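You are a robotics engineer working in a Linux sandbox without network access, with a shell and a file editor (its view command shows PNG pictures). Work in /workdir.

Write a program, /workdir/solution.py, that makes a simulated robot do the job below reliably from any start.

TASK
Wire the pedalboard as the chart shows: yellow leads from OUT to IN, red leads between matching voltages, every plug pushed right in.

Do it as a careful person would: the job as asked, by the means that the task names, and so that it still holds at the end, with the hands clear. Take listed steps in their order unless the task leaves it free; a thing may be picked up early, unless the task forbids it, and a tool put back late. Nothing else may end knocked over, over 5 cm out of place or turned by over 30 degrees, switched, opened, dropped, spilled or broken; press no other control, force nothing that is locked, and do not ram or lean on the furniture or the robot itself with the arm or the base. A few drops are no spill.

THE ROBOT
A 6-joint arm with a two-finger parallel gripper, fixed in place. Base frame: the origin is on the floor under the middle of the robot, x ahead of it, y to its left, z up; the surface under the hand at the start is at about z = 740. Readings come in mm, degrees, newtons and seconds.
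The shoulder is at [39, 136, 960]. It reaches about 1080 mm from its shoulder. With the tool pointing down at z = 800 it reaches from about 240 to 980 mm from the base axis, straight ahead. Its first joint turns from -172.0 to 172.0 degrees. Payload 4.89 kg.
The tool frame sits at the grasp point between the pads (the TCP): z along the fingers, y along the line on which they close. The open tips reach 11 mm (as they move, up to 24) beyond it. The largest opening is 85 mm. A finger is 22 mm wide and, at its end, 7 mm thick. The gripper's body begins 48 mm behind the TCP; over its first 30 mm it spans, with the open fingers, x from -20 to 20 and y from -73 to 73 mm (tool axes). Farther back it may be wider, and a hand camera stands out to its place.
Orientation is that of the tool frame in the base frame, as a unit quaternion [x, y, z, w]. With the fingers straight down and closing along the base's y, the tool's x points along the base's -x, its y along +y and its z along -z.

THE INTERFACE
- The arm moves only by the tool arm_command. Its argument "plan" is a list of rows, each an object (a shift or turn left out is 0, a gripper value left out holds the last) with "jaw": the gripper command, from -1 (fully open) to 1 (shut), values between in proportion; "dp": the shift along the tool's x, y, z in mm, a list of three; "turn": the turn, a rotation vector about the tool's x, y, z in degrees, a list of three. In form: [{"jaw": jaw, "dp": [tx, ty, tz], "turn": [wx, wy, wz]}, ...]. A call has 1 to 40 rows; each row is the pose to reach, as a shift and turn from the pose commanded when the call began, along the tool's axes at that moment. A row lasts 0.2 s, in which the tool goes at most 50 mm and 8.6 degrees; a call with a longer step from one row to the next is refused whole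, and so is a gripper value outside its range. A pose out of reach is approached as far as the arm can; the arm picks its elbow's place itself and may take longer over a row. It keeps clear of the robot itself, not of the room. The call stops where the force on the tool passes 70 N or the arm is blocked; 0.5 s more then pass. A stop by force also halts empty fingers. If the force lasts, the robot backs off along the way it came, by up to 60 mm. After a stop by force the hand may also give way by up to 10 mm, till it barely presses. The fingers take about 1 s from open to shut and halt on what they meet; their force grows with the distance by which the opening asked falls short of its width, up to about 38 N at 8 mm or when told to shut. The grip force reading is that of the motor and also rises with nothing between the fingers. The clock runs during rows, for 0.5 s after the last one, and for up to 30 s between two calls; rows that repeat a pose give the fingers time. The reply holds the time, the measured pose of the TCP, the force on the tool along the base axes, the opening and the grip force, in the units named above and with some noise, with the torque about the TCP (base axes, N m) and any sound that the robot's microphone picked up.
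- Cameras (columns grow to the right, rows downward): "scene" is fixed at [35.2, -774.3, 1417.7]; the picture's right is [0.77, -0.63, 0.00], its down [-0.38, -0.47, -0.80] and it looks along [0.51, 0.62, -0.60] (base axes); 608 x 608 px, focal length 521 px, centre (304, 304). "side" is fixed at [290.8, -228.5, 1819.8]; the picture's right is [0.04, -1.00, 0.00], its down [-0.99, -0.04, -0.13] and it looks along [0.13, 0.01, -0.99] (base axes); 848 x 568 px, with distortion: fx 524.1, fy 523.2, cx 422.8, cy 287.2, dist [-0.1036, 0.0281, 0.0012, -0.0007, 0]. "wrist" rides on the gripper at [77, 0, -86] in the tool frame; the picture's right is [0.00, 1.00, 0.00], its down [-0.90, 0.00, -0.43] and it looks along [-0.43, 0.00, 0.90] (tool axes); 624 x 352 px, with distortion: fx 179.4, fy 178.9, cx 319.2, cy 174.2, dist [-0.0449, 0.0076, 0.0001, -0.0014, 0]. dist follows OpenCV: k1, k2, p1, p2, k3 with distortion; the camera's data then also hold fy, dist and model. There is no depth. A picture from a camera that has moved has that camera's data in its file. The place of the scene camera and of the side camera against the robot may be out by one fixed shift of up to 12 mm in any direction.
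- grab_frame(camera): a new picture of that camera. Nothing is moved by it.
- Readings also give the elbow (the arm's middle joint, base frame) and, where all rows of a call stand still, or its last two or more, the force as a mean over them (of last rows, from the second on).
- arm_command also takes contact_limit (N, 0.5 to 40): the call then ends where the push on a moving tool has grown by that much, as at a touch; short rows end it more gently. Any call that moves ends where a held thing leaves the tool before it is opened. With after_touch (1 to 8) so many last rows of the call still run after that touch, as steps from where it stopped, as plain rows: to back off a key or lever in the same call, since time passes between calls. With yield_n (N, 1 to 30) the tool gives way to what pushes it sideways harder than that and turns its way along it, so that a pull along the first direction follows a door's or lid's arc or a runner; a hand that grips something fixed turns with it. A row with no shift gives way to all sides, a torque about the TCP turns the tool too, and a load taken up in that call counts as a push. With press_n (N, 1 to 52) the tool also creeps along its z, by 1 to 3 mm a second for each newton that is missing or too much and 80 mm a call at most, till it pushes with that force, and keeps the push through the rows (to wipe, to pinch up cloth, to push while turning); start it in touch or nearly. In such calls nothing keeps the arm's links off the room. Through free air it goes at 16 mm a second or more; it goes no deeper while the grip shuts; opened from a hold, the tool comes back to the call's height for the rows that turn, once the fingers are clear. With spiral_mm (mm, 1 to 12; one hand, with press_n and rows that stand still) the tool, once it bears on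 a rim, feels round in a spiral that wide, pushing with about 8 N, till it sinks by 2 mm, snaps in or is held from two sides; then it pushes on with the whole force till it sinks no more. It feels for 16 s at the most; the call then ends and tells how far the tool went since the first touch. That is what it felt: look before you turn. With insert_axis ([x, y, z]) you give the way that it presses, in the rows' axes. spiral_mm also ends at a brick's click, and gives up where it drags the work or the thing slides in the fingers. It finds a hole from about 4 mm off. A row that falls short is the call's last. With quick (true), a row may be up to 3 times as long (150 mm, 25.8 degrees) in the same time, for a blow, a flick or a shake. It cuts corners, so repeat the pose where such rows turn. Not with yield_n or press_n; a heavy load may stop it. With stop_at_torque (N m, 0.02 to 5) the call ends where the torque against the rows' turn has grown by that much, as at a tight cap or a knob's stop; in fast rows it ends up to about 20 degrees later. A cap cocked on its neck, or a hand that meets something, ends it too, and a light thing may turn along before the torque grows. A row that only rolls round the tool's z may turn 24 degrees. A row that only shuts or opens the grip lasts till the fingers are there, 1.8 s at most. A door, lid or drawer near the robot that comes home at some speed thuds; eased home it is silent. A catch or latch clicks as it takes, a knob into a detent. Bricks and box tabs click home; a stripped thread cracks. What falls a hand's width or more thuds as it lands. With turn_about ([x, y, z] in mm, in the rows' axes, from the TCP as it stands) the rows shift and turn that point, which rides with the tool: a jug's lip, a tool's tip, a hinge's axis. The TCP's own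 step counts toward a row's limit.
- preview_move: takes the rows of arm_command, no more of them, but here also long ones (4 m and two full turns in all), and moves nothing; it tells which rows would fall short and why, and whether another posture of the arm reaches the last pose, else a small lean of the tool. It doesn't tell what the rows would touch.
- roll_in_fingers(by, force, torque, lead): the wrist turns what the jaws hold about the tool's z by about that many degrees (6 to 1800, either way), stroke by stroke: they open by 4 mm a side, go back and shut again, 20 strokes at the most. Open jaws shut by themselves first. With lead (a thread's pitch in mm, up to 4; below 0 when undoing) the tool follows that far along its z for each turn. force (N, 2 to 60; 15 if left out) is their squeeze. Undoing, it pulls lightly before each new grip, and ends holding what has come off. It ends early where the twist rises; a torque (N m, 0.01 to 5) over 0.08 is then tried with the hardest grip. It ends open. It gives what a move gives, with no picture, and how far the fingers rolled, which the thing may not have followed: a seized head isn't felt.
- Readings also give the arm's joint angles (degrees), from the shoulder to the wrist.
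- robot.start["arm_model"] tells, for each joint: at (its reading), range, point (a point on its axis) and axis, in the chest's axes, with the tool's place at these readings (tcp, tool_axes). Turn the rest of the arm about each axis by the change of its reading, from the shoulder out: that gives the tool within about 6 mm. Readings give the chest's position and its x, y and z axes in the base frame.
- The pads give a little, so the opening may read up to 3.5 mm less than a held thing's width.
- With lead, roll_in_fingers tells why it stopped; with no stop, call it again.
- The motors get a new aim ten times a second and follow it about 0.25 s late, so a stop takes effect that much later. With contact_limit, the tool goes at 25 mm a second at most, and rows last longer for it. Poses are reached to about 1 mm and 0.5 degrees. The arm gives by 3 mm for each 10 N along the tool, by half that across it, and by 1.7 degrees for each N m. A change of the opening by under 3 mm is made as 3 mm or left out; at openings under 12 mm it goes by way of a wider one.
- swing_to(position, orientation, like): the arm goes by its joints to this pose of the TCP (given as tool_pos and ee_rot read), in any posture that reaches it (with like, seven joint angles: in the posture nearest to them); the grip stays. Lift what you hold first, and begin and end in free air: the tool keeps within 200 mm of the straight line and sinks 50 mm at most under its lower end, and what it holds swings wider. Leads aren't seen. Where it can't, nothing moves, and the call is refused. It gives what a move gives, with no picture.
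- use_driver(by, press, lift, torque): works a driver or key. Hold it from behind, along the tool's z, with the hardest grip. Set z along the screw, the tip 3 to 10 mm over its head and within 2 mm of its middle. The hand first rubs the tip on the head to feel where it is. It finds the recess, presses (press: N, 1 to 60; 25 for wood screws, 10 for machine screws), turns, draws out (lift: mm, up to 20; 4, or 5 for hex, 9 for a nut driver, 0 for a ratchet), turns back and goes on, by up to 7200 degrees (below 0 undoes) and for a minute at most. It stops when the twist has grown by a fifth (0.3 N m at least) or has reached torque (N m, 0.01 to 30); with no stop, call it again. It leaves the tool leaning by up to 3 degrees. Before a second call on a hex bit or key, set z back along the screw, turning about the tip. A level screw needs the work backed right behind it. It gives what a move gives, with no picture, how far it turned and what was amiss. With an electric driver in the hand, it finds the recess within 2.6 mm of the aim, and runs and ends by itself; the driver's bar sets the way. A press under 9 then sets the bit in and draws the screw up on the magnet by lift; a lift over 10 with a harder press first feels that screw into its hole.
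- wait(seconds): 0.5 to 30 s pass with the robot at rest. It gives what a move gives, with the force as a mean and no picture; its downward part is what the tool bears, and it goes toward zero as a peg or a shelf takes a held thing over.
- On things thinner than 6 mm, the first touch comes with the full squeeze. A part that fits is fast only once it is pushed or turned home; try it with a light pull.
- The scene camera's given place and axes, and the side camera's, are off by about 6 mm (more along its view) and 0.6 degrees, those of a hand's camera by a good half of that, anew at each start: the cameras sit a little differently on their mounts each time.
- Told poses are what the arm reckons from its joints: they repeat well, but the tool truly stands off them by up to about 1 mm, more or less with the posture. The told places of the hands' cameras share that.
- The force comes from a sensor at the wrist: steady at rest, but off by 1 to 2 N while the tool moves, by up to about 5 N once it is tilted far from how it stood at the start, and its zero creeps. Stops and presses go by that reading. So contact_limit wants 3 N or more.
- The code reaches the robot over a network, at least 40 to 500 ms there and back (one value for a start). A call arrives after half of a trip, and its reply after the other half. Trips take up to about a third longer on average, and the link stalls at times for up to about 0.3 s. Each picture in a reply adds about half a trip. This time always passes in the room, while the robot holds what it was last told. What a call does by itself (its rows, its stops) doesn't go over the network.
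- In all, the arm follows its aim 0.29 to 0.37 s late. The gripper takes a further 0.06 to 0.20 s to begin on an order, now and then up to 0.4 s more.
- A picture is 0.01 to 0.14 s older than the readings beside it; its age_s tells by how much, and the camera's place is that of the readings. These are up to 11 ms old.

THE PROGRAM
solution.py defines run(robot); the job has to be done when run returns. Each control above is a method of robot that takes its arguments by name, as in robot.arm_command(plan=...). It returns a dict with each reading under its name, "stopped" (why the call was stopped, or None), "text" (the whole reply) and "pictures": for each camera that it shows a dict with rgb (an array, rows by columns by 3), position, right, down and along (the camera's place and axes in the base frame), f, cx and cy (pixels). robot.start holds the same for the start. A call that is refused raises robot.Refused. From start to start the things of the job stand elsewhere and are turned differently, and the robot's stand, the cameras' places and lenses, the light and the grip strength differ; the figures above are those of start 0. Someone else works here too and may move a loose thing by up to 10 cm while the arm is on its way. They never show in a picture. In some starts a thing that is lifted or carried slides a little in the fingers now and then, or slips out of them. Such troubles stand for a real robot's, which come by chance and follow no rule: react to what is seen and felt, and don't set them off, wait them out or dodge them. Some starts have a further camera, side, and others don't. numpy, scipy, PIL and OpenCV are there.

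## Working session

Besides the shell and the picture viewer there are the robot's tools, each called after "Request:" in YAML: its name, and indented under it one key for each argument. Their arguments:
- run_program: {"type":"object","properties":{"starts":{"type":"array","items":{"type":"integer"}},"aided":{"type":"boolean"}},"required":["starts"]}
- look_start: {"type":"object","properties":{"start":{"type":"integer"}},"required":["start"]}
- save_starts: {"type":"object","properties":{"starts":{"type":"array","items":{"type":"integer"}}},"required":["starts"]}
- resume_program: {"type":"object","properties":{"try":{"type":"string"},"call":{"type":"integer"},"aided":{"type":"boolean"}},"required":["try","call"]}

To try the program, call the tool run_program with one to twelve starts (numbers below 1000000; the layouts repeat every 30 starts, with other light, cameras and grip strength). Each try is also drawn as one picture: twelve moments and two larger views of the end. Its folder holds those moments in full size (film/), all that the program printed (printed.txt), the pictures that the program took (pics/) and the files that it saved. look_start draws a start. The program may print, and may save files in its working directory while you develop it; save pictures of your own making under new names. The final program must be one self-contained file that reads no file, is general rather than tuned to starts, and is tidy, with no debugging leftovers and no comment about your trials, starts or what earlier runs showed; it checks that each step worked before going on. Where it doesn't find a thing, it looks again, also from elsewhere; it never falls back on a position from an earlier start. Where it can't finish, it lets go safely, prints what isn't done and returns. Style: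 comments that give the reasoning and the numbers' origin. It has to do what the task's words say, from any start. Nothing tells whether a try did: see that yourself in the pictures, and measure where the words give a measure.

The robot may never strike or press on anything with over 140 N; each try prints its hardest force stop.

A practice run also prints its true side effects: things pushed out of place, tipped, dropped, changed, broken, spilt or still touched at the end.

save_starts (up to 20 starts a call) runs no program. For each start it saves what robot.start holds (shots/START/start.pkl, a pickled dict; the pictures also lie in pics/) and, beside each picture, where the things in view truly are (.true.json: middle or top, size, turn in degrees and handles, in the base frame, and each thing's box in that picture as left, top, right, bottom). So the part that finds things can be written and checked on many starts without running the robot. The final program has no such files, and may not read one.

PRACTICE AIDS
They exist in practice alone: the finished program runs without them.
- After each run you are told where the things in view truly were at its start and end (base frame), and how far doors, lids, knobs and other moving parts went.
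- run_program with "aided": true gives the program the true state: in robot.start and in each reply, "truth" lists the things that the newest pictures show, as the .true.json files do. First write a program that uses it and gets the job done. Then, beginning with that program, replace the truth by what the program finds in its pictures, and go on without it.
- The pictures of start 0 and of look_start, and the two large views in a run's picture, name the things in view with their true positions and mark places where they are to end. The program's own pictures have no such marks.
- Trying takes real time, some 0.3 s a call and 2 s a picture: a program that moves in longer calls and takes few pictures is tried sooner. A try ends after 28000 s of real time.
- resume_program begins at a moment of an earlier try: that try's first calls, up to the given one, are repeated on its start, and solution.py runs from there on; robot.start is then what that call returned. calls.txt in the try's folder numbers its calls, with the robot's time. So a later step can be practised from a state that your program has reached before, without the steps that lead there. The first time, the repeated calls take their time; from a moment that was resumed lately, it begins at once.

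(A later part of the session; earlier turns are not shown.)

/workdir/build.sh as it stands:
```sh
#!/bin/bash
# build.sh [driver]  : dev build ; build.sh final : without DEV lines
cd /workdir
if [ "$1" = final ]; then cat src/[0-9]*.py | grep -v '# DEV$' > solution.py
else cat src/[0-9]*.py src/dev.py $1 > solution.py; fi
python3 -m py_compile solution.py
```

```bash
cd /workdir && sed -n 441,900p src/50_job.py
```

```text
            off = along * heading(lean) + aside * heading(lean + 90.0)
            hover, touch, push = (shifted(self.over(name, lean, height), off) for height in (HOVER, -2.5, -6.0))
            arm.tare, arm.snapped = arm.force, False
            self.move(hover, touch, step=8.0, settle=1)
            before = arm.measured[0][2]
            self.move(push, step=8.0, settle=1)
            log('PROBE', along, aside, round(before - arm.measured[0][2], 1), self.pin_offset(name).round(1), arm.load.round(1))  # DEV
            # What it has just sunk and how deep it is add up to 1 mm at most on the rim, to 4 in a hole.
            if before - arm.measured[0][2] - self.pin_offset(name)[2] > 2.3:
                return
            self.move(hover, step=8.0, settle=2)
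            self.check_hold()
        raise Setback(f'the pin did not find {name}')

    def push_down(self, most, longest):
        """Pushes in steps of at most longest, until the plug snaps home or bears the most force."""
        arm, start = self.arm, self.arm.measured[0][2]
        for _ in range(30):
            missing = (GRIP_PUSH if arm.snapped else most) - arm.load[2]
            if missing < 3 or start - arm.measured[0][2] > YELLOW.pin:
                break
            # A side load jams the pin, so the hand gives way to it: the arm takes 7 N for a mm.
            step = arm.load * (1, 1, 0) / 7 - min(missing / STIFFNESS + 1, longest) * UP
            self.move(shifted(arm.pose, step), settle=2)
            log('PUSH', round(start - arm.measured[0][2], 1), arm.load.round(1), arm.snapped)  # DEV
        self.move(shifted(arm.pose, max(arm.load[2], 0.0) / STIFFNESS * UP), settle=1)

    def push_in(self, name, exit_way=(), tries=2):
        """Pushes in the held plug, whose pin is started in this socket, lets go and backs off: by the
        shifts of exit_way, or else along the fingers."""
        arm, kind = self.arm, self.held.kind
        self.push_down(GRIP_PUSH, 8.0)
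        if not arm.snapped:
            with suppress(Setback):     # with its pin in the socket, it can't be askew
                self.check_hold()
            if self.pin_offset(name)[2] > -2.0:
                self.move(shifted(arm.pose, 4 * HOVER * UP))
                raise Setback(f'the plug does not enter {name}')
        felt = self.room.plug_in(name, kind).moved((self.pin_offset(name)[2] + kind.pin) * UP)
        held, self.held = self.held, None
        self.started.add(name)
        arm.grip(2 * kind.radius + 8)
        arm.resync()
        rot = arm.pose[1]
        right_in, plug = self.confirm(name, felt)
        if plug and not right_in and tries > 1:
            self.move((plug.middle - rot @ held.middle, rot), step=10.0, turn=5.0, settle=2)
            self.start_anew(name, held)
            self.push_in(name, exit_way, tries - 1)
            return
        if right_in:
            self.started.remove(name)
            self.room.seated[name] = kind
        self.back_off(*(exit_way or [10 * UP - 45 * rot[:, 2]]))
        if not right_in:
            raise Setback(f'the plug is not home in {name}')

    def start_anew(self, name, held):
        """A plug that stays proud under the hardest push may have a cord under it. So it is drawn
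        out, high enough for a cord to spring back, and comes in low from the side, sweeping it away."""
        arm, lean = self.arm, hand_angles(*self.arm.pose)[0]
        arm.grip(0.0)
        if not arm.shift(90 * UP, step=15.0, contact_limit=GRIP_PUSH):
            raise Setback(f'the plug is stuck in {name}')
        self.held = held
        self.check(True)
        self.started.remove(name)
        arm.resync()
        self.check_hold()
        aside = (25 if name in OUTLETS else -25) * self.room.board.v
        low = self.over(name, lean, HOVER / 2)
        for pose in (shifted(arm.pose, aside), shifted(low, aside), low):
            self.move(pose, step=15.0, contact_limit=SNAG)
        self.find_hole(name, lean)

    def plug_in(self, name, lean, exit_way=()):
        """From over a socket: puts the held plug right in and lets go."""
        self.find_hole(name, lean)
        self.push_in(name, exit_way)

    def push_standing(self, name, kind):
        """Pushes in the plug in this socket, if a close look shows it standing proud there."""
        arm, room, skip = self.arm, self.room, (name,)
        arm.opening = work_opening(kind)
        plug = room.plug_in(name, kind).moved(0.75 * kind.pin * UP)
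        grasp = plan_grasp(room, plug, name, [], [], room.board.facing + 180.0, skip)
        if not grasp:
            raise Setback(f'no room to take the plug in {name}')
        self.travel(shifted(grasp.pose, grasp.approach), skip=skip)
        standing = self.standing_in(arm.look(), name, kind, LEANS)
        if not standing or (name in room.seated and standing.face[2] < room.board.origin[2] + PROUD):
            self.started.discard(name)
            return
        room.seated.pop(name, None)
        self.started.add(name)
        self.shut_on(standing, grasp._replace(pose=shifted(grasp.pose, standing.middle - plug.middle)), skip)
        arm.snapped = False
        self.push_in(name)

    def confirm(self, name, felt):
        """With the open fingers round a plug that was pushed in: presses it until it is seen to be
        right in. Where a cord hides it, the place at which the fingers last felt it has to do.

        Returns whether it is right in, and the plug as it stands, if that is known.
        """
        arm, home, rot = self.arm, self.room.plug_in(name, felt.kind), self.arm.pose[1]
        # With the pads beside the boot, the camera sees all of the barrel.
        beside_boot = (home.tail - 2 * UP - rot @ (PAD, 0, TIP), rot)
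        for attempt in range(4):
            self.move(beside_boot, step=20.0, turn=5.0, settle=1)
            plug = self.standing_in(arm.look(), name, home.kind) or felt
            right_in = plug and (plug.middle - home.middle)[2] < PROUD and (arm.snapped or attempt > 0)
            if right_in or not plug or attempt == 3:
                return right_in, plug
            felt = self.press_home(plug)

    def press_home(self, plug):
        """Shut on the boot, the fingers bear on the barrel's shoulder, and can push with any force.

        They lean just enough for the cord to pass the palm, with their lower corners on the axis.
        Returns the plug as they leave it; None if they found no boot.
        """
        arm, opening, felt = self.arm, self.arm.opening, None
        rot, corner = hand_rotation(hand_angles(*arm.pose)[0], -20.0), (PAD - 1, 0, TIP)
        shoulder = plug.tail - plug.kind.boot * UP
        self.move((shoulder + 3 * UP - rot @ corner, rot), step=10.0, turn=5.0, settle=2)
        arm.tare, arm.snapped = arm.force, False
        arm.grip(0.0)
        log('PRESS', arm.width)  # DEV
        if 4.5 < arm.width < 10:        # on the boot, not on the cord or the barrel
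            self.push_down(MOST_PUSH, 4.0)
            felt = plug.moved((arm.measured[0] + rot @ corner - shoulder)[2] * UP)
            log('FELT', round(felt.face[2] - self.room.board.origin[2], 1))  # DEV
        arm.grip(opening)
        return felt


# ---------------------------------------------------------------------------------------------
# The job.
# ---------------------------------------------------------------------------------------------
ROUNDS, TRIES = 2, 6
PATIENCE = 3600.0       # s; the job takes a third of this
LOOSE = PROUD + 1.5     # from farther off, a plug's height is measured less well


class Job(Handler):
    def take_lead(self, kind, name, count):
        """Takes a plug of a free lead, after laying the lead nearer if it is out of easy reach."""
        for _ in range(3):
            plug, direct = self.pick(*self.find_lead(kind, name, count), name)
            partners = [other for other in self.loose if paired(plug, other)]
            if len(partners) == 1:
                self.loose.remove(partners[0])
            if direct:
                self.put = None
                return
            self.put_down(name, 15.0)
        raise Setback(f'no {kind.colour} plug can be taken the right way round')

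    def lead_along(self, way, first, name, lean):
        """Takes a lead's second plug along a way to its socket and plugs it in, or else takes it back."""
        try:
            for pose in way[1:]:        # leg by leg, as the force reading drifts with the hand's tilt
                self.move(pose, step=20.0, contact_limit=TUG)
            self.move(way[-1], settle=2)
            self.check_hold()
            self.plug_in(name, lean)
        except Setback:
            if self.held:
                self.retrace([shifted(way[0], 3 * UP), *way[1:]])
                self.free_ends[first] = self.held.to_base(self.arm.measured)
                self.let_go()
            raise

    # ----------------------------------------------------------------------------- patch leads
    def find_partner(self, view):
        """The other plug of the patch lead that is held upright. It hangs beside it, pin down."""
        held, rot = self.held.to_base(self.arm.measured), self.arm.measured[1]
        places = grid(np.arange(-80, 81, 2.5), np.arange(-110, 16, 2.5))
        places = places[np.abs(places[:, 0]) > 17]
        points = held.middle - 8 * unit(rot[:, 0] * (1, 1, 0)) + places[:, :1] * rot[:, 1] + places[:, 1:] * UP
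        points = points[np.argsort(-blob_response([view], YELLOW, points))[:150]]
        tilts = np.radians(np.arange(-40, 41, 8))[:, None]
        middles, tried = np.broadcast_arrays(points[:, None], np.sin(tilts) * rot[:, 1] - np.cos(tilts) * UP)
        scores = plug_quality([view], YELLOW, middles, tried)
        best = np.unravel_index(np.argmax(scores), scores.shape)
        partner = fit_plug([view], Plug(YELLOW, middles[best], tried[best]), np.eye(3), rot[:, 1][None], 0.1)
        if partner.quality < 0.55:
            log('NO PARTNER', show(self.room, partner))  # DEV
            return None
        partner = fit_hanging(view, partner)
        log('PARTNER', ((partner.tip - held.tip) @ self.room.board.rot).round(), show(self.room, partner), true_miss(self, partner))  # DEV
        return partner

    def see_partner(self, shifts):
        """The hanging plug. The same view shows the tip of the held one, whose shift is noted."""
        view = self.check_hold()
        shifts.append(tip_shift(view, self.held.to_base(self.arm.measured)))
        partner = self.find_partner(view)
        if partner is None:
            raise Setback("the lead's other plug is not in sight")
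        return partner

    def follow_tip(self, shifts):
        """The stiff cord can turn the held plug between the pads, which are 20 mm behind its face.
        One sighting in seven is false, so it takes several to count."""
        held, shift = self.held, np.median(shifts)
        log('TIP', np.round(shifts, 1))  # DEV
        if shift > 2.0:
            pivot = held.face - 20 * held.axis
            axis = unit(held.tip + min(shift, 7.0) * axes(held.axis, CAMERA - held.tip)[:, 0] - pivot)
            self.held = Plug(YELLOW, pivot + (20 - YELLOW.barrel / 2) * axis, axis)

    def start_patch(self, pair):
        """Lets the hanging plug of a patch lead drop into its socket, then plugs in the one held.

        Set down anywhere else, the stiff cord would push it over, often in between two pedals.
        """
        arm, room, board = self.arm, self.room, self.room.board
        middle = (board.socket(pair[0]) + board.socket(pair[1])) / 2
        front = board.facing + 180.0
        self.carry_lead(upright_pose(self.held, middle + 145 * UP, self.lean_at(pair[0], front)), 4)
        shifts = [0.0]
        partner = self.see_partner(shifts).to_tool(arm.measured)
        side = np.sign(arm.measured[1] @ partner.middle @ board.u)
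        name, other = pair if side > 0 else pair[::-1]
        lean = self.lean_at(name, front - 10 * side)
        socket, aim = board.socket(other), board.socket(other) + 15 * UP
        for _ in range(8):
            rot = self.over(name, lean, 0.0)[1]
            above = (aim - rot @ partner.tip, rot)
            for _ in range(5):
                # It follows a hop better than a small step. Its swing takes ten rows to die away.
                self.move(shifted(above, 15 * UP), above, step=15.0, settle=10)
                partner = self.see_partner(shifts)
                error, partner = aim - partner.tip, partner.to_tool(arm.measured)
                if np.linalg.norm(error[:2]) < 1.3:
                    break
                above = shifted(above, error)
            self.move(shifted(arm.pose, (error[2] - 35) * UP), step=18.0, settle=3)
            view = arm.look()
            landed, held = self.find_partner(view), self.held
            self.follow_tip(shifts)
            hover = self.over(name, lean, HOVER)
            self.move((np.append(hover[0][:2], arm.pose[0][2]), hover[1]), hover, step=8.0, settle=10)
            if self.standing_in(self.check_hold(), other, YELLOW, LEANS):
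                self.started.add(other)
                self.plug_in(name, lean)
                return
            if landed:      # its tip was on the pedal, which tells its distance better than its size
                sight = landed.tip - view.position
                miss = view.position + sight * (socket[2] - view.position[2]) / sight[2] - socket
                log('MISS', (miss @ board.rot).round(1))  # DEV
                aim = aim - miss * min(0.8, 4.0 / np.linalg.norm(miss))
            self.move(shifted(arm.pose, 75 * UP), step=15.0)
            self.held = held
        raise Setback(f'the hanging plug did not drop into {other}')

    def finish_patch(self, first, name):
        """For a second plug that has not stayed in its jack."""
        arm, room, board = self.arm, self.room, self.room.board
        front = board.facing + 180.0
        plug, direct = self.pick(*self.find_free_end(first, name), name, front, (name,))
        lean = self.lean_at(name, front)
        lifted = shifted(arm.pose, max(board.origin[2] + 2 * HOVER - plug.tip[2], 5.0) * UP)
        corners = plan_route(room, lifted, self.over(name, lean, HOVER), 14.0,
                             Load(self.held, room.plug_in(first, YELLOW).tail), (name,))
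        if not direct or not corners:
            raise Setback('no way from the free end to its socket')
        self.lead_along([arm.pose, lifted, *corners], first, name, lean)

    # ----------------------------------------------------------------------------- power leads
    def start_feed(self, name, second):
        """Plugs in the held end of a power lead, and on the way lays the other on the table.

        Left to hang, that end would drop between the pedals and the pack, out of the fingers' reach.
        """
        plan = plan_laying(self.room, name, second, self.loose, self.held)
        if plan is None:
            raise Setback('no room to lay a free end')
        laid, lean, way = plan
        log('LAY', show(self.room, laid))  # DEV
        self.carry_lead(way[0], 4)
        self.move(*way[1:], step=20.0, settle=2)
        self.check_hold()
        self.free_ends[name] = laid
        # Coming down aslant, the camera may slip under an earlier lead. The same way leads out again.
        self.plug_in(name, lean, [30 * UP, 30 * UP + way[-3][0] - way[-2][0]])

    def finish_feed(self, first, name):
        """Plugs in the free end. If it can't be taken the right way as it lies, it is turned first."""
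        arm, room, board = self.arm, self.room, self.room.board
        anchor = room.plug_in(first, RED).tail
        for _ in range(3):
            plug, direct = self.pick(*self.find_free_end(first, name), name)
            lifted = shifted(arm.pose, 60 * UP + 15 * unit((anchor - plug.tail) * (1, 1, 0)))
            lean = direct and plan_lean(room, self.held, name, azimuth_of(board.socket(name) - anchor), 75)
            hover = lean and self.over(name, lean.azimuth, HOVER)
            corners = lean and plan_carry(room, lifted, hover, Load(self.held, anchor),
                                          name not in OUTLETS and room.tangle(*hover) > 0)
            if corners:
                self.lead_along([arm.pose, lifted, *corners], first, name, lean.azimuth)
                return
            lifted = shifted(arm.pose, 30 * UP)
            way = plan_turning(room, first, name, self.loose, self.held, lifted)
            if way is None:
                break
            for pose in [lifted, *way[:-1]]:
                self.move(pose, step=20.0, contact_limit=TUG)
            self.ease_to(way[-1])
            self.free_ends[first] = self.held.to_base(arm.measured)
            log('TURNED', show(room, self.free_ends[first]))  # DEV
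            self.let_go()
        raise Setback('the free end cannot be taken the right way round')

    # ----------------------------------------------------------------------------- the whole
    def missing(self, pairs=PATCHES + FEEDS):
        return [pair for pair in pairs if not all(name in self.room.seated for name in pair)]

    def wire(self, kind, pair):
        """Does what is left to do for one pair of sockets."""
        seated = self.room.seated
        self.arm.opening = work_opening(kind)
        if not any(name in seated or name in self.started for name in pair):
            self.free_ends.pop(pair[0], None)
            self.take_lead(kind, pair[0], len(self.missing(PATCHES if kind is YELLOW else FEEDS)))
            if kind is YELLOW:
                self.start_patch(pair)
            else:
                self.start_feed(*pair)
        for name in pair:
            if name in self.started:
                self.push_standing(name, kind)
        first, second = sorted(pair, key=lambda name: name not in seated)
        if first not in seated:
            raise Setback('the lead has come out again')
        if second not in seated:
            (self.finish_patch if kind is YELLOW else self.finish_feed)(first, second)
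        self.free_ends.pop(first, None)

    def recover(self, pair):
        """After a setback: empties the hand, lifts it clear and sees whether the board has moved."""
        if self.held and not any(name in self.room.seated for name in pair):
            self.started -= set(pair)
            with suppress(Setback):
                # By its other plug, a lead that hung badly may hang well.
                self.put_down(pair[0], -70.0)
        with suppress(Setback):
            if self.arm.opening < work_opening(RED):
                self.let_go()
            self.relocate_board()

    def heights(self, view):
        """How far above their home the plugs stand that this view shows well: {socket: mm}."""
        found = {}
        for name, kind in self.room.seated.items():
            home = self.room.plug_in(name, kind)
            sight = home.middle - view.position
            plug = np.linalg.norm(sight) < 250 and unit(sight)[2] > -0.88 and self.standing_in(view, name, kind)
            if plug:
                found[name] = (plug.middle - home.middle)[2]
        return found

    def inspect(self):
        """Looks at all plugs again, as a pull on a cord may have loosened one since it went in."""
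        room, lowest = self.room, {}
        for name in list(room.seated):
            # From the free side of its row, and slanted enough to show its height.
            toward, views = unit(room.board.v * (-1 if name in OUTLETS else 1) - 1.2 * UP), []
            for _ in range(2):
                if lowest.get(name, np.inf) > LOOSE:
                    with suppress(Setback):
                        views.append(self.look_at(room.board.socket(name) + 25 * UP, 210.0,
                                                  lambda sights: 4 * sights @ toward, views))
                        for other, height in self.heights(views[-1]).items():
                            lowest[other] = min(height, lowest.get(other, np.inf))
            log('INSPECT', name, lowest.get(name), len(views))  # DEV
            if lowest.get(name, 0.0) > LOOSE:
                try:
                    self.push_standing(name, room.seated[name])
                except Setback:
                    self.let_go()
            elif name not in lowest and views and all(spot_sockets(view, room.board, [name], 2) for view in views):
                barrel = room.board.socket(name) + np.linspace(6, 22, 5)[:, None] * UP
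                if clutter(views, barrel).mean() < 0.5:
                    del room.seated[name]

    def wire_all(self):
        for _ in range(ROUNDS):
            for pair in self.missing():
                for _ in range(TRIES):
                    if self.arm.reading['time'] > PATIENCE:
                        return
                    try:
                        self.wire(YELLOW if pair in PATCHES else RED, pair)
                        break
                    except Setback as setback:
                        log('SETBACK', pair, setback)  # DEV
                        print(pair[0], setback)  # DEV
                        self.arm.look()  # DEV
                        self.recover(pair)
            self.inspect()
            if not self.missing():
                return

    def withdraw(self):
        """Takes the empty hand up and away from the work."""
        try:
            self.travel((self.room.board.to_base([0, -120, 260]), hand_rotation(180.0, 0.0)))
        except Setback:
            self.back_off(max(self.room.board.origin[2] + 200 - self.arm.pose[0][2], 0.0) * UP)


def run(robot):
    job = Job(robot)
    try:
        job.locate_board()
    except Setback as setback:
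        print(f'Nothing is wired: {setback}.')
        return
    try:
        job.wire_all()
        job.withdraw()
    except Caught:
        print('Stopped: the hand is caught in a cord.')
    job.arm.look()  # DEV
    for first, second in job.missing():
        print(f'Not done: the lead between {first} and {second}.')
    if not job.missing():
        print('All seven leads are plugged in.')
```

```bash
cd /workdir && cat src/40_arm.py src/30_model.py; cat src/dev.py; cat d_none.py
```

```text
# ---------------------------------------------------------------------------------------------
# The robot.
# ---------------------------------------------------------------------------------------------
class Setback(Exception):
    """A step didn't work; whoever catches this looks again and makes a new plan."""


class Caught(Exception):
    """The hand is caught in a cord, and could get free only by tearing at it."""


class Arm:
    """Absolute poses on top of the robot's relative rows. pose is the one last commanded."""

    def __init__(self, robot):
        self.robot = robot
        self.reading = robot.start
        self.pose = self.measured
        self.opening = OPEN
        self.astray = False         # whether the robot's commanded pose may be off ours
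        self.tare = np.zeros(3)     # the force reading with nothing touched
        self.snapped = False        # whether a plug was heard to snap home since this was reset
        self.correction, self.gains = np.zeros(6), 1.0      # of the hand camera

    @property
    def measured(self):
        return (np.array(self.reading['tool_pos'], float),
                Rotation.from_quat(self.reading['ee_rot']).as_matrix())

    @property
    def force(self):
        return np.array(self.reading.get('mean force', self.reading['ft_force']), float)

    @property
    def load(self):
        return self.force - self.tare

    @property
    def width(self):
        return self.reading['gripper_width']

    def rows(self, positions, rots):
        position, rot = self.pose
        turns = Rotation.from_matrix(rot.T @ rots).as_rotvec(degrees=True)
        return [{'dp': shift.tolist(), 'turn': turn.tolist(), 'jaw': 1.0 - 2.0 * self.opening / OPEN}
                for shift, turn in zip((positions - position) @ rot, turns)]

    def command(self, positions, rots, **options):
        """One call. True if it ran through all of its rows."""
        try:
            self.reading = self.robot.arm_command(plan=self.rows(positions, rots), **options)
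        except self.robot.Refused as refusal:
            raise Setback(f'a move was refused ({refusal})') from None
        self.snapped |= any(line.startswith('heard') and 'snap' in line
                            for line in self.reading['text'].splitlines())
        whole = not self.reading['stopped'] and 'out of reach' not in self.reading['text']
        self.pose = positions[-1], rots[-1]
        if not whole or 'press_n' in options:
            self.pose, self.astray = self.measured, True
        trace(self, len(positions), options)  # DEV
        return whole

    def resync(self):
        """In free air: counts from where the tool is, which takes out the arm's 1 mm of error.

        After a stop our commanded pose may be off the robot's, turn and all.
        """
        if self.astray:
            self.shift(np.zeros(3), settle=2)
            log('RESYNC', (self.measured[0] - self.pose[0]).round(1))  # DEV
        self.pose = self.measured if self.astray else (self.measured[0], self.pose[1])
        self.astray = False

    def follow(self, positions, rots, **options):
        """Any number of rows. True if the arm got through them without a stop."""
        while len(positions):
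            # A call takes 40 rows, and a row's turn is ambiguous from half a turn on.
            turned = Rotation.from_matrix(self.pose[1].T @ rots[:40]).magnitude() > np.radians(170)
            count = np.argmax(turned) if turned.any() else 40
            if not self.command(positions[:count], rots[:count], **options):
                return False
            positions, rots = positions[count:], rots[count:]
        return True

    def move(self, *poses, step=45.0, turn=8.0, settle=0, **options):
        """Straight legs through the poses, and settle more rows at the last."""
        return self.follow(*interpolate([self.pose, *poses, *[poses[-1]] * settle], step, turn), **options)

    def shift(self, by, **options):
        return self.move((self.pose[0] + by, self.pose[1]), **options)

    def grip(self, opening):
        self.opening = opening
        self.shift(np.zeros(3), settle=1)

    def look(self, camera='wrist'):
        reply = self.robot.grab_frame(camera=camera)
        picture = reply['pictures'][camera]
        self.truth = reply.get('truth')  # DEV
        keep(self, picture, camera)  # DEV
        return self.view(picture, camera)

    def view(self, picture, camera):
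        if camera != 'wrist':
            return View(picture)
        return View(picture, (self.measured, self.width), self.correction, self.gains)


# ---------------------------------------------------------------------------------------------
# The arm and the room as shapes, to plan with. Poses are (position, rotation matrix), also stacked.
# ---------------------------------------------------------------------------------------------
# Link lengths, from the joint axes in robot.start['arm_model'].
SHOULDER = np.array([60.0, 0.0, 960.0])
UPPER_ARM, FOREARM, FOREARM_SIDE, WRIST_SIDE, WRIST_LINK, HAND = 425.0, 392.0, 7.0, 134.0, 100.0, 242.0

TIP = 24.0                      # the nearly shut fingers reach this far past the TCP
PAD = 11.0                      # half of a finger's width
OPEN = 85.0
CAMERA = np.array([77.0, 0.0, -86.0])
TOOL_DOWN = np.diag([1.0, -1.0, -1.0])


def hand_rotation(azimuth, pitch, tilt=0.0):
    """The camera on the side azimuth; the fingers swung from straight down toward it by pitch."""
    angles = np.stack(np.broadcast_arrays(azimuth, tilt, -np.asarray(pitch, float)), -1)
    return Rotation.from_euler('ZXY', angles, degrees=True).as_matrix() @ TOOL_DOWN


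class Posture:
    """The arm's elbow-up posture for tool poses, and whether it can take them with room to spare."""

    def __init__(self, position, rot):
        z = rot[..., 2]
        self.wrist = position - HAND * z
        reach = self.wrist - SHOULDER
        radius = np.maximum(np.hypot(reach[..., 0], reach[..., 1]), WRIST_SIDE + 1)
        self.pan = azimuth_of(reach) - np.degrees(np.arcsin(WRIST_SIDE / radius))
        out, side = heading(self.pan), heading(self.pan + 90.0)
        link = unit(np.cross(z, side))
        self.roll = np.degrees(np.arctan2(np.sum(np.cross(-link, rot[..., 0]) * z, -1),
                                          np.sum(-link * rot[..., 0], -1)))
        self.knuckle = self.wrist - WRIST_LINK * link
        self.forearm_end = self.knuckle - (WRIST_SIDE - FOREARM_SIDE) * side
        ahead, above = np.sum((self.knuckle - SHOULDER) * out, -1), self.knuckle[..., 2] - SHOULDER[2]
        self.span = span = np.hypot(ahead, above)
        cosine = (UPPER_ARM ** 2 + span ** 2 - FOREARM ** 2) / (2 * UPPER_ARM * span)
        rise = np.arctan2(above, ahead) + np.arccos(np.clip(cosine, -1, 1))
        self.elbow = (SHOULDER + FOREARM_SIDE * side
                      + UPPER_ARM * (np.cos(rise)[..., None] * out + np.sin(rise)[..., None] * UP))
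        # Folded tighter than 185 mm the wrist meets the shoulder; 817 mm is the stretched arm.
        self.possible = ((span > 185) & (span < 800) & (ahead > 120) & (np.abs(self.roll) < 171)
                         & (np.abs(np.sum(z * side, -1)) < 0.94))

    def balls(self):
        """Centres and radii of balls round the wrist's housings and the forearm."""
        forearm = self.elbow - self.forearm_end
        centres = [self.knuckle, (self.knuckle + self.forearm_end) / 2, (self.knuckle + self.wrist) / 2]
        centres += [self.forearm_end + share * forearm for share in (0.0, 0.2, 0.45)]
        return np.stack(centres, -2), np.array([62.0, 48.0, 48.0, 62.0, 45.0, 45.0])


def tip_reach(opening):
    """The fingers move on an arc: wide open they reach 11 mm past the TCP."""
    return TIP - 13.0 * (max(opening - 10.0, 0.0) / 75.0) ** 2


def hand_balls(opening):
    """Balls (x, y, z, radius) that make up the hand in the tool frame; the first 24 are the pads."""
    tip, gap = tip_reach(opening), opening / 2
    balls = [(x, s * (gap + 3.5), tip - back, 3.5)
             for s in (-1, 1) for x in (-7.5, 0, 7.5) for back in (3.5, 11, 19, 27)]
    for s in (-1, 1):
        for x in (-1, 1):
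            balls += [(5 * x, s * (gap + 8), tip - 38, 8), (6 * x, s * (gap + 14), tip - 52, 13),
                      (7 * x, s * (0.3 * opening + 32), -45, 13),
                      (5 * x, s * (0.12 * opening + 47), -66, 15)]
        balls += [(0, 22 * s, -66, 20), (-47, 7 * s, -103, 19), (-47, 7 * s, -122, 19)]   # palm, box
    balls += [(0, 0, z, 40) for z in (-105, -130, -160, -195)] + [(0, 0, -242, 50), (0, 0, -265, 48)]
    balls += [(82, 0, -97, 21), (64, 0, -117, 12), (48, 0, -134, 12)]                 # camera, stalk
    return np.array(balls, float)


def segment_distance(points, start, end):
    along = end - start
    share = np.clip((points - start) @ along / (along @ along + 1e-9), 0, 1)
    return np.linalg.norm(points - start - share[..., None] * along, axis=-1)


def box_distance(points, middle, half):
    out = np.abs(points - middle) - half
    return np.linalg.norm(np.maximum(out, 0), axis=-1) + np.minimum(out.max(-1), 0)


Clearance = namedtuple('Clearance', 'pads rest table cords wrist')


class Room:
    """What the arm has to keep clear of."""

    def __init__(self, board, chart):
        self.board, self.chart = board, chart
        self.seated = {}        # socket name: the kind of plug that is home in it

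    @property
    def table(self):
        return self.board.origin[2] - BOARD_HEIGHT

    def plug_in(self, name, kind):
        """A plug as it stands when it is home in this socket."""
        return Plug(kind, self.board.socket(name) + kind.barrel / 2 * UP, -UP)

    def board_distance(self, points):
        local = self.board.to_local(points)
        distance = box_distance(local, (0, -3, PLATE_HEIGHT - BOARD_HEIGHT - 10), (214, 107, 10))
        distance = np.minimum(distance, box_distance(local, (0, 68, -30), (130, 25, 30)))
        # The pedals are alike and symmetric, so fold them all onto one half of one.
        local[..., 0] = np.abs(np.abs(np.abs(local[..., 0]) - 105.6) - 52.8)
        distance = np.minimum(distance, box_distance(local, (0, -42.5, -30), (44, 58, 30)))
        distance = np.minimum(distance, box_distance(local, (16, -49, 5), (3, 3, 5)) - 5.5)    # knob
        return np.minimum(distance, box_distance(local, (0, -90, 7), (1, 1, 7)) - 7.5)   # footswitch

    def chart_distance(self, points):
        """To the wedge that the chart fills, and to the wall, which is no nearer than its foot."""
        u, v, z = np.moveaxis(self.chart.to_local(points), -1, 0)
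        lean = np.radians(CHART_LEAN)
        out = np.stack([np.abs(u) - CHART_HALF_WIDTH, z * np.sin(lean) - v * np.cos(lean),
                        z - CHART_LENGTH * np.cos(lean)], -1)
        wedge = np.linalg.norm(np.maximum(out, 0), axis=-1) + np.minimum(out.max(-1), 0)
        foot = self.chart.to_base([[s * CHART_HALF_WIDTH, 185.0, 0] for s in (-1, 1)])
        return np.minimum(wedge - 8.0, foot[:, 0].max() - points[..., 0])     # 8: its pose's error

    def distance(self, points, loose=(), skip=()):
        """To the nearest hard thing above the table: with these loose plugs, without those sockets'."""
        distance = np.minimum(self.board_distance(points), self.chart_distance(points))
        for name, kind in self.seated.items():
            if name not in skip:
                foot = self.board.socket(name)
                distance = np.minimum(distance, segment_distance(
                    points, foot, foot + (kind.barrel + 3) * UP) - kind.radius)
        for plug in loose:
            distance = np.minimum(distance, segment_distance(points, plug.tip, plug.tail) - plug.kind.radius)
        return distance

    def cord_distance(self, points, skip=()):
        """To the cords of the plugs that are in. They give way, but shouldn't be caught."""
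        distance = np.full(points.shape[:-1], 999.0)
        local = self.board.to_local(points)
        for pair in PATCHES:        # the stiff yellow ones stand as arches
            count = sum(name in self.seated for name in pair)
            if count and not set(pair) & set(skip):
                middle = (SOCKETS[pair[0]][0] + SOCKETS[pair[1]][0]) / 2
                half = (26, 6, 45) if count == 2 else (34, 14, 55)
                distance = np.minimum(distance, box_distance(local, (middle, 0, 80), half))
        for name, kind in self.seated.items():      # the red ones bend over just above the boot
            if kind is RED and name not in skip:
                distance = np.minimum(distance, box_distance(local, (*SOCKETS[name], 46), (3, 3, 6)) - 5)
        return distance

    def tangle(self, positions, rots):
        """How deep the fingertips or the camera are in the space where finished power leads may
        stand in loops: up to 90 mm round the line that runs 70 mm over their two sockets."""
        points = np.stack([positions + TIP * rots[..., 2], positions + rots @ CAMERA])
        depth = np.zeros(positions.shape[:-1])
        for pair in FEEDS:
            if all(name in self.seated for name in pair):
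                ends = [self.board.socket(name) + 70 * UP for name in pair]
                depth = np.maximum(depth, 90 - segment_distance(points, *ends).min(0))
        return depth

    def clearance(self, position, rot, opening, loose=(), skip=()):
        """How far the pads and the rest of the arm keep off hard things, how far the pads are over
        the table, and the hand and the wrist from the cords; all -99 where the arm can't take the pose.

        The balls round the wrist's housings reach 15 mm lower than these do.
        """
        balls = hand_balls(opening)
        posture = Posture(position, rot)
        arm_centres, arm_radii = posture.balls()
        hand = position[..., None, :] + balls[:, :3] @ np.swapaxes(rot, -1, -2)
        centres, radii = np.concatenate([hand, arm_centres], -2), np.concatenate([balls[:, 3], arm_radii])
        gaps = self.distance(centres, loose, skip) - radii
        heights = centres[..., 2] - self.table - radii
        found = [gaps[..., :24], np.minimum(gaps, heights)[..., 24:], heights[..., :24],
                 self.cord_distance(hand, skip) - balls[:, 3], self.cord_distance(arm_centres) - arm_radii + 15]
        return Clearance(*(np.where(posture.possible, part.min(-1), -99.0) for part in found))


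def hand_angles(position, rot):
    """hand_rotation's angles, the azimuth in the turn that the last joint's stops allow."""
    azimuth, tilt, pitch = Rotation.from_matrix(rot @ TOOL_DOWN).as_euler('ZXY', degrees=True).T
    posture = Posture(position, rot)
    natural = posture.pan + 180.0 - posture.roll
    return np.stack([natural + wrap(azimuth - natural), -pitch, tilt], -1)


def interpolate(poses, step=45.0, turn=8.0):
    """Poses along straight legs through those given (the first left out), each a row's worth."""
    positions, rots = [], []
    for (p0, r0), (p1, r1) in zip(poses, poses[1:]):
        a0, a1 = hand_angles(p0, r0), hand_angles(p1, r1)
        count = int(np.ceil(max(np.linalg.norm(p1 - p0) / step, np.linalg.norm(a1 - a0) / turn, 0.1)))
        while True:
            shares = np.arange(count + 1)[:, None] / count
            leg = hand_rotation(*(a0 + shares * (a1 - a0)).T)
            turns = Rotation.from_matrix(np.swapaxes(leg[:-1], 1, 2) @ leg[1:]).magnitude()
            if np.degrees(turns.max()) <= turn + 0.2:
                break
            count += 1
        positions.append((p0 + shares * (p1 - p0))[1:])
        rots.append(leg[1:])
    return np.concatenate(positions), np.concatenate(rots)


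def viewpoint(target, distance, azimuth, pitch, tilt=0.0):
    """The pose from which the hand camera sees the target a little clear of the fingertips."""
    rot = hand_rotation(azimuth, pitch, tilt)
    sight = np.array([-np.sin(np.radians(12.0)), 0.0, np.cos(np.radians(12.0))])
    return target - rot @ (CAMERA + distance * sight), rot


def grasp_pose(plug, side, angle, depth):
    """The hand on a plug: its z at angle to the plug's axis, leaning out to side, camera outmost.

    One corner of each pad passes the axis by depth (on the table that can be the radius at most).
    The other corner is the lowest part of the hand once the plug is upright, so it stays a few
    mm behind the barrel's face.
    """
    sine, cosine = np.sin(np.radians(angle)), np.cos(np.radians(angle))
    z, x = cosine * plug.axis - sine * side, sine * plug.axis + cosine * side
    spare = min(plug.kind.barrel - 23.0, 5.0)
    corner = plug.face - min(2 * PAD * sine + spare, plug.kind.barrel - 5.0) * plug.axis - depth * side
    return corner - TIP * z + PAD * x, axes(z, x)


def upright_pose(held, face, azimuth):
    """The pose that holds a plug pin down with its face at a point, the hand leaning to azimuth."""
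    rot = hand_rotation(azimuth, -np.degrees(np.arctan2(held.axis[0], held.axis[2])))
    return face - rot @ held.face, rot


def lying_pose(held, middle, azimuth):
    """The pose that lays a plug flat with its middle at a point, its pin toward azimuth."""
    angle = np.degrees(np.arctan2(held.axis[0], held.axis[2]))
    rot = hand_rotation(azimuth + 180.0 * (angle < 0), np.copysign(90.0, angle) - angle)
    return middle - rot @ held.middle, rot


def shifted(pose, by):
    return pose[0] + by, pose[1]


import pickle as _pk, time as _tm
_KEPT=[0]; _T=[_tm.time(),_tm.process_time()]
_LOG=[None]
def log(*a):
    if _LOG[0] is None: _LOG[0]=open('log.txt','a',buffering=1)
    print(*a,file=_LOG[0])
_STD=('time','tool_pos','ee_rot','ft_force','torque','gripper_width','gripper_force','joint angles','elbow','chest position','chest axes',"joints allow a turn about the tool's z of",'mean force')
def trace(arm,n,options):
    L=arm.reading; extra=[l[:150] for l in L['text'].split('\n') if l.split(':')[0] not in _STD+('stops so far',)]
    o={k:(np.round(v,2).tolist() if not isinstance(v,bool) else v) for k,v in options.items() if k!='insert_axis'}
    now=[_tm.time(),_tm.process_time()]
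    log('   t%.0f (%.1f/%.1f) %dr'%(L['time'],now[0]-_T[0],now[1]-_T[1],n),o or '','p',L['tool_pos'],'F',arm.force.round(1).tolist(),'w',L['gripper_width'],'e%.1f/%.2f'%(np.linalg.norm(arm.measured[0]-arm.pose[0]),np.degrees(Rotation.from_matrix(arm.measured[1].T@arm.pose[1]).magnitude())),extra or '')
    _T[:]=now
def keep(arm,picture,camera):
    _KEPT[0]+=1
    d={k:v for k,v in picture.items() if k!='rgb'}
    d['jpg']=cv2.imencode('.png',picture['rgb'])[1]
    d.update(camera=camera,correction=arm.correction,gains=arm.gains,tool=arm.measured,width=arm.width,time=arm.reading['time'],truth=getattr(arm,'truth',None))
    _pk.dump(d,open('k%03d.pkl'%_KEPT[0],'wb')); log('   k%03d'%_KEPT[0],camera)

def show(room,p):
    m=room.board.to_local(p.middle); a=p.axis@room.board.rot
    return '(%.0f %.0f %.1f az%.0f el%.0f q%.2f)'%(*m,np.degrees(np.arctan2(-a[0],a[1]))%360,np.degrees(np.arcsin(a[2])),p.quality)

def _true(job,p):
    T=[t for t in (getattr(job.arm,'truth',None) or []) if t['name'].startswith(p.kind.colour) and t['name'].endswith('plug')]
    c=p.middle+p.axis*(10 if p.kind is YELLOW else 0)
    T=[t for t in T if np.linalg.norm(t['centre']-c)<25]
    return (min(T,key=lambda t:np.linalg.norm(t['centre']-c)),c) if T else (None,c)
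def in_hand(job):
    t,c=_true(job,job.held.to_base(job.arm.measured)); r=job.arm.measured[1]
    return '' if t is None else 'true: out %.1f up %.1f tilt %d'%((t['centre']-c)@unit(r[:,0]*(1,1,0)),(t['centre']-c)[2],t['tilt'])
def true_miss(job,p):
    t,c=_true(job,p)
    return '' if t is None else 'err %s at %s tilt %d'%(((c-t['centre'])@job.room.board.rot).round(1),job.room.board.to_local(t['centre']).round(),t['tilt'])
```

```bash
cd /workdir && ./build.sh d_none.py && (nohup python3 t15.py 5 300 > o0.txt 2>&1 &) ; sleep 1; echo started
```

```text
started
```

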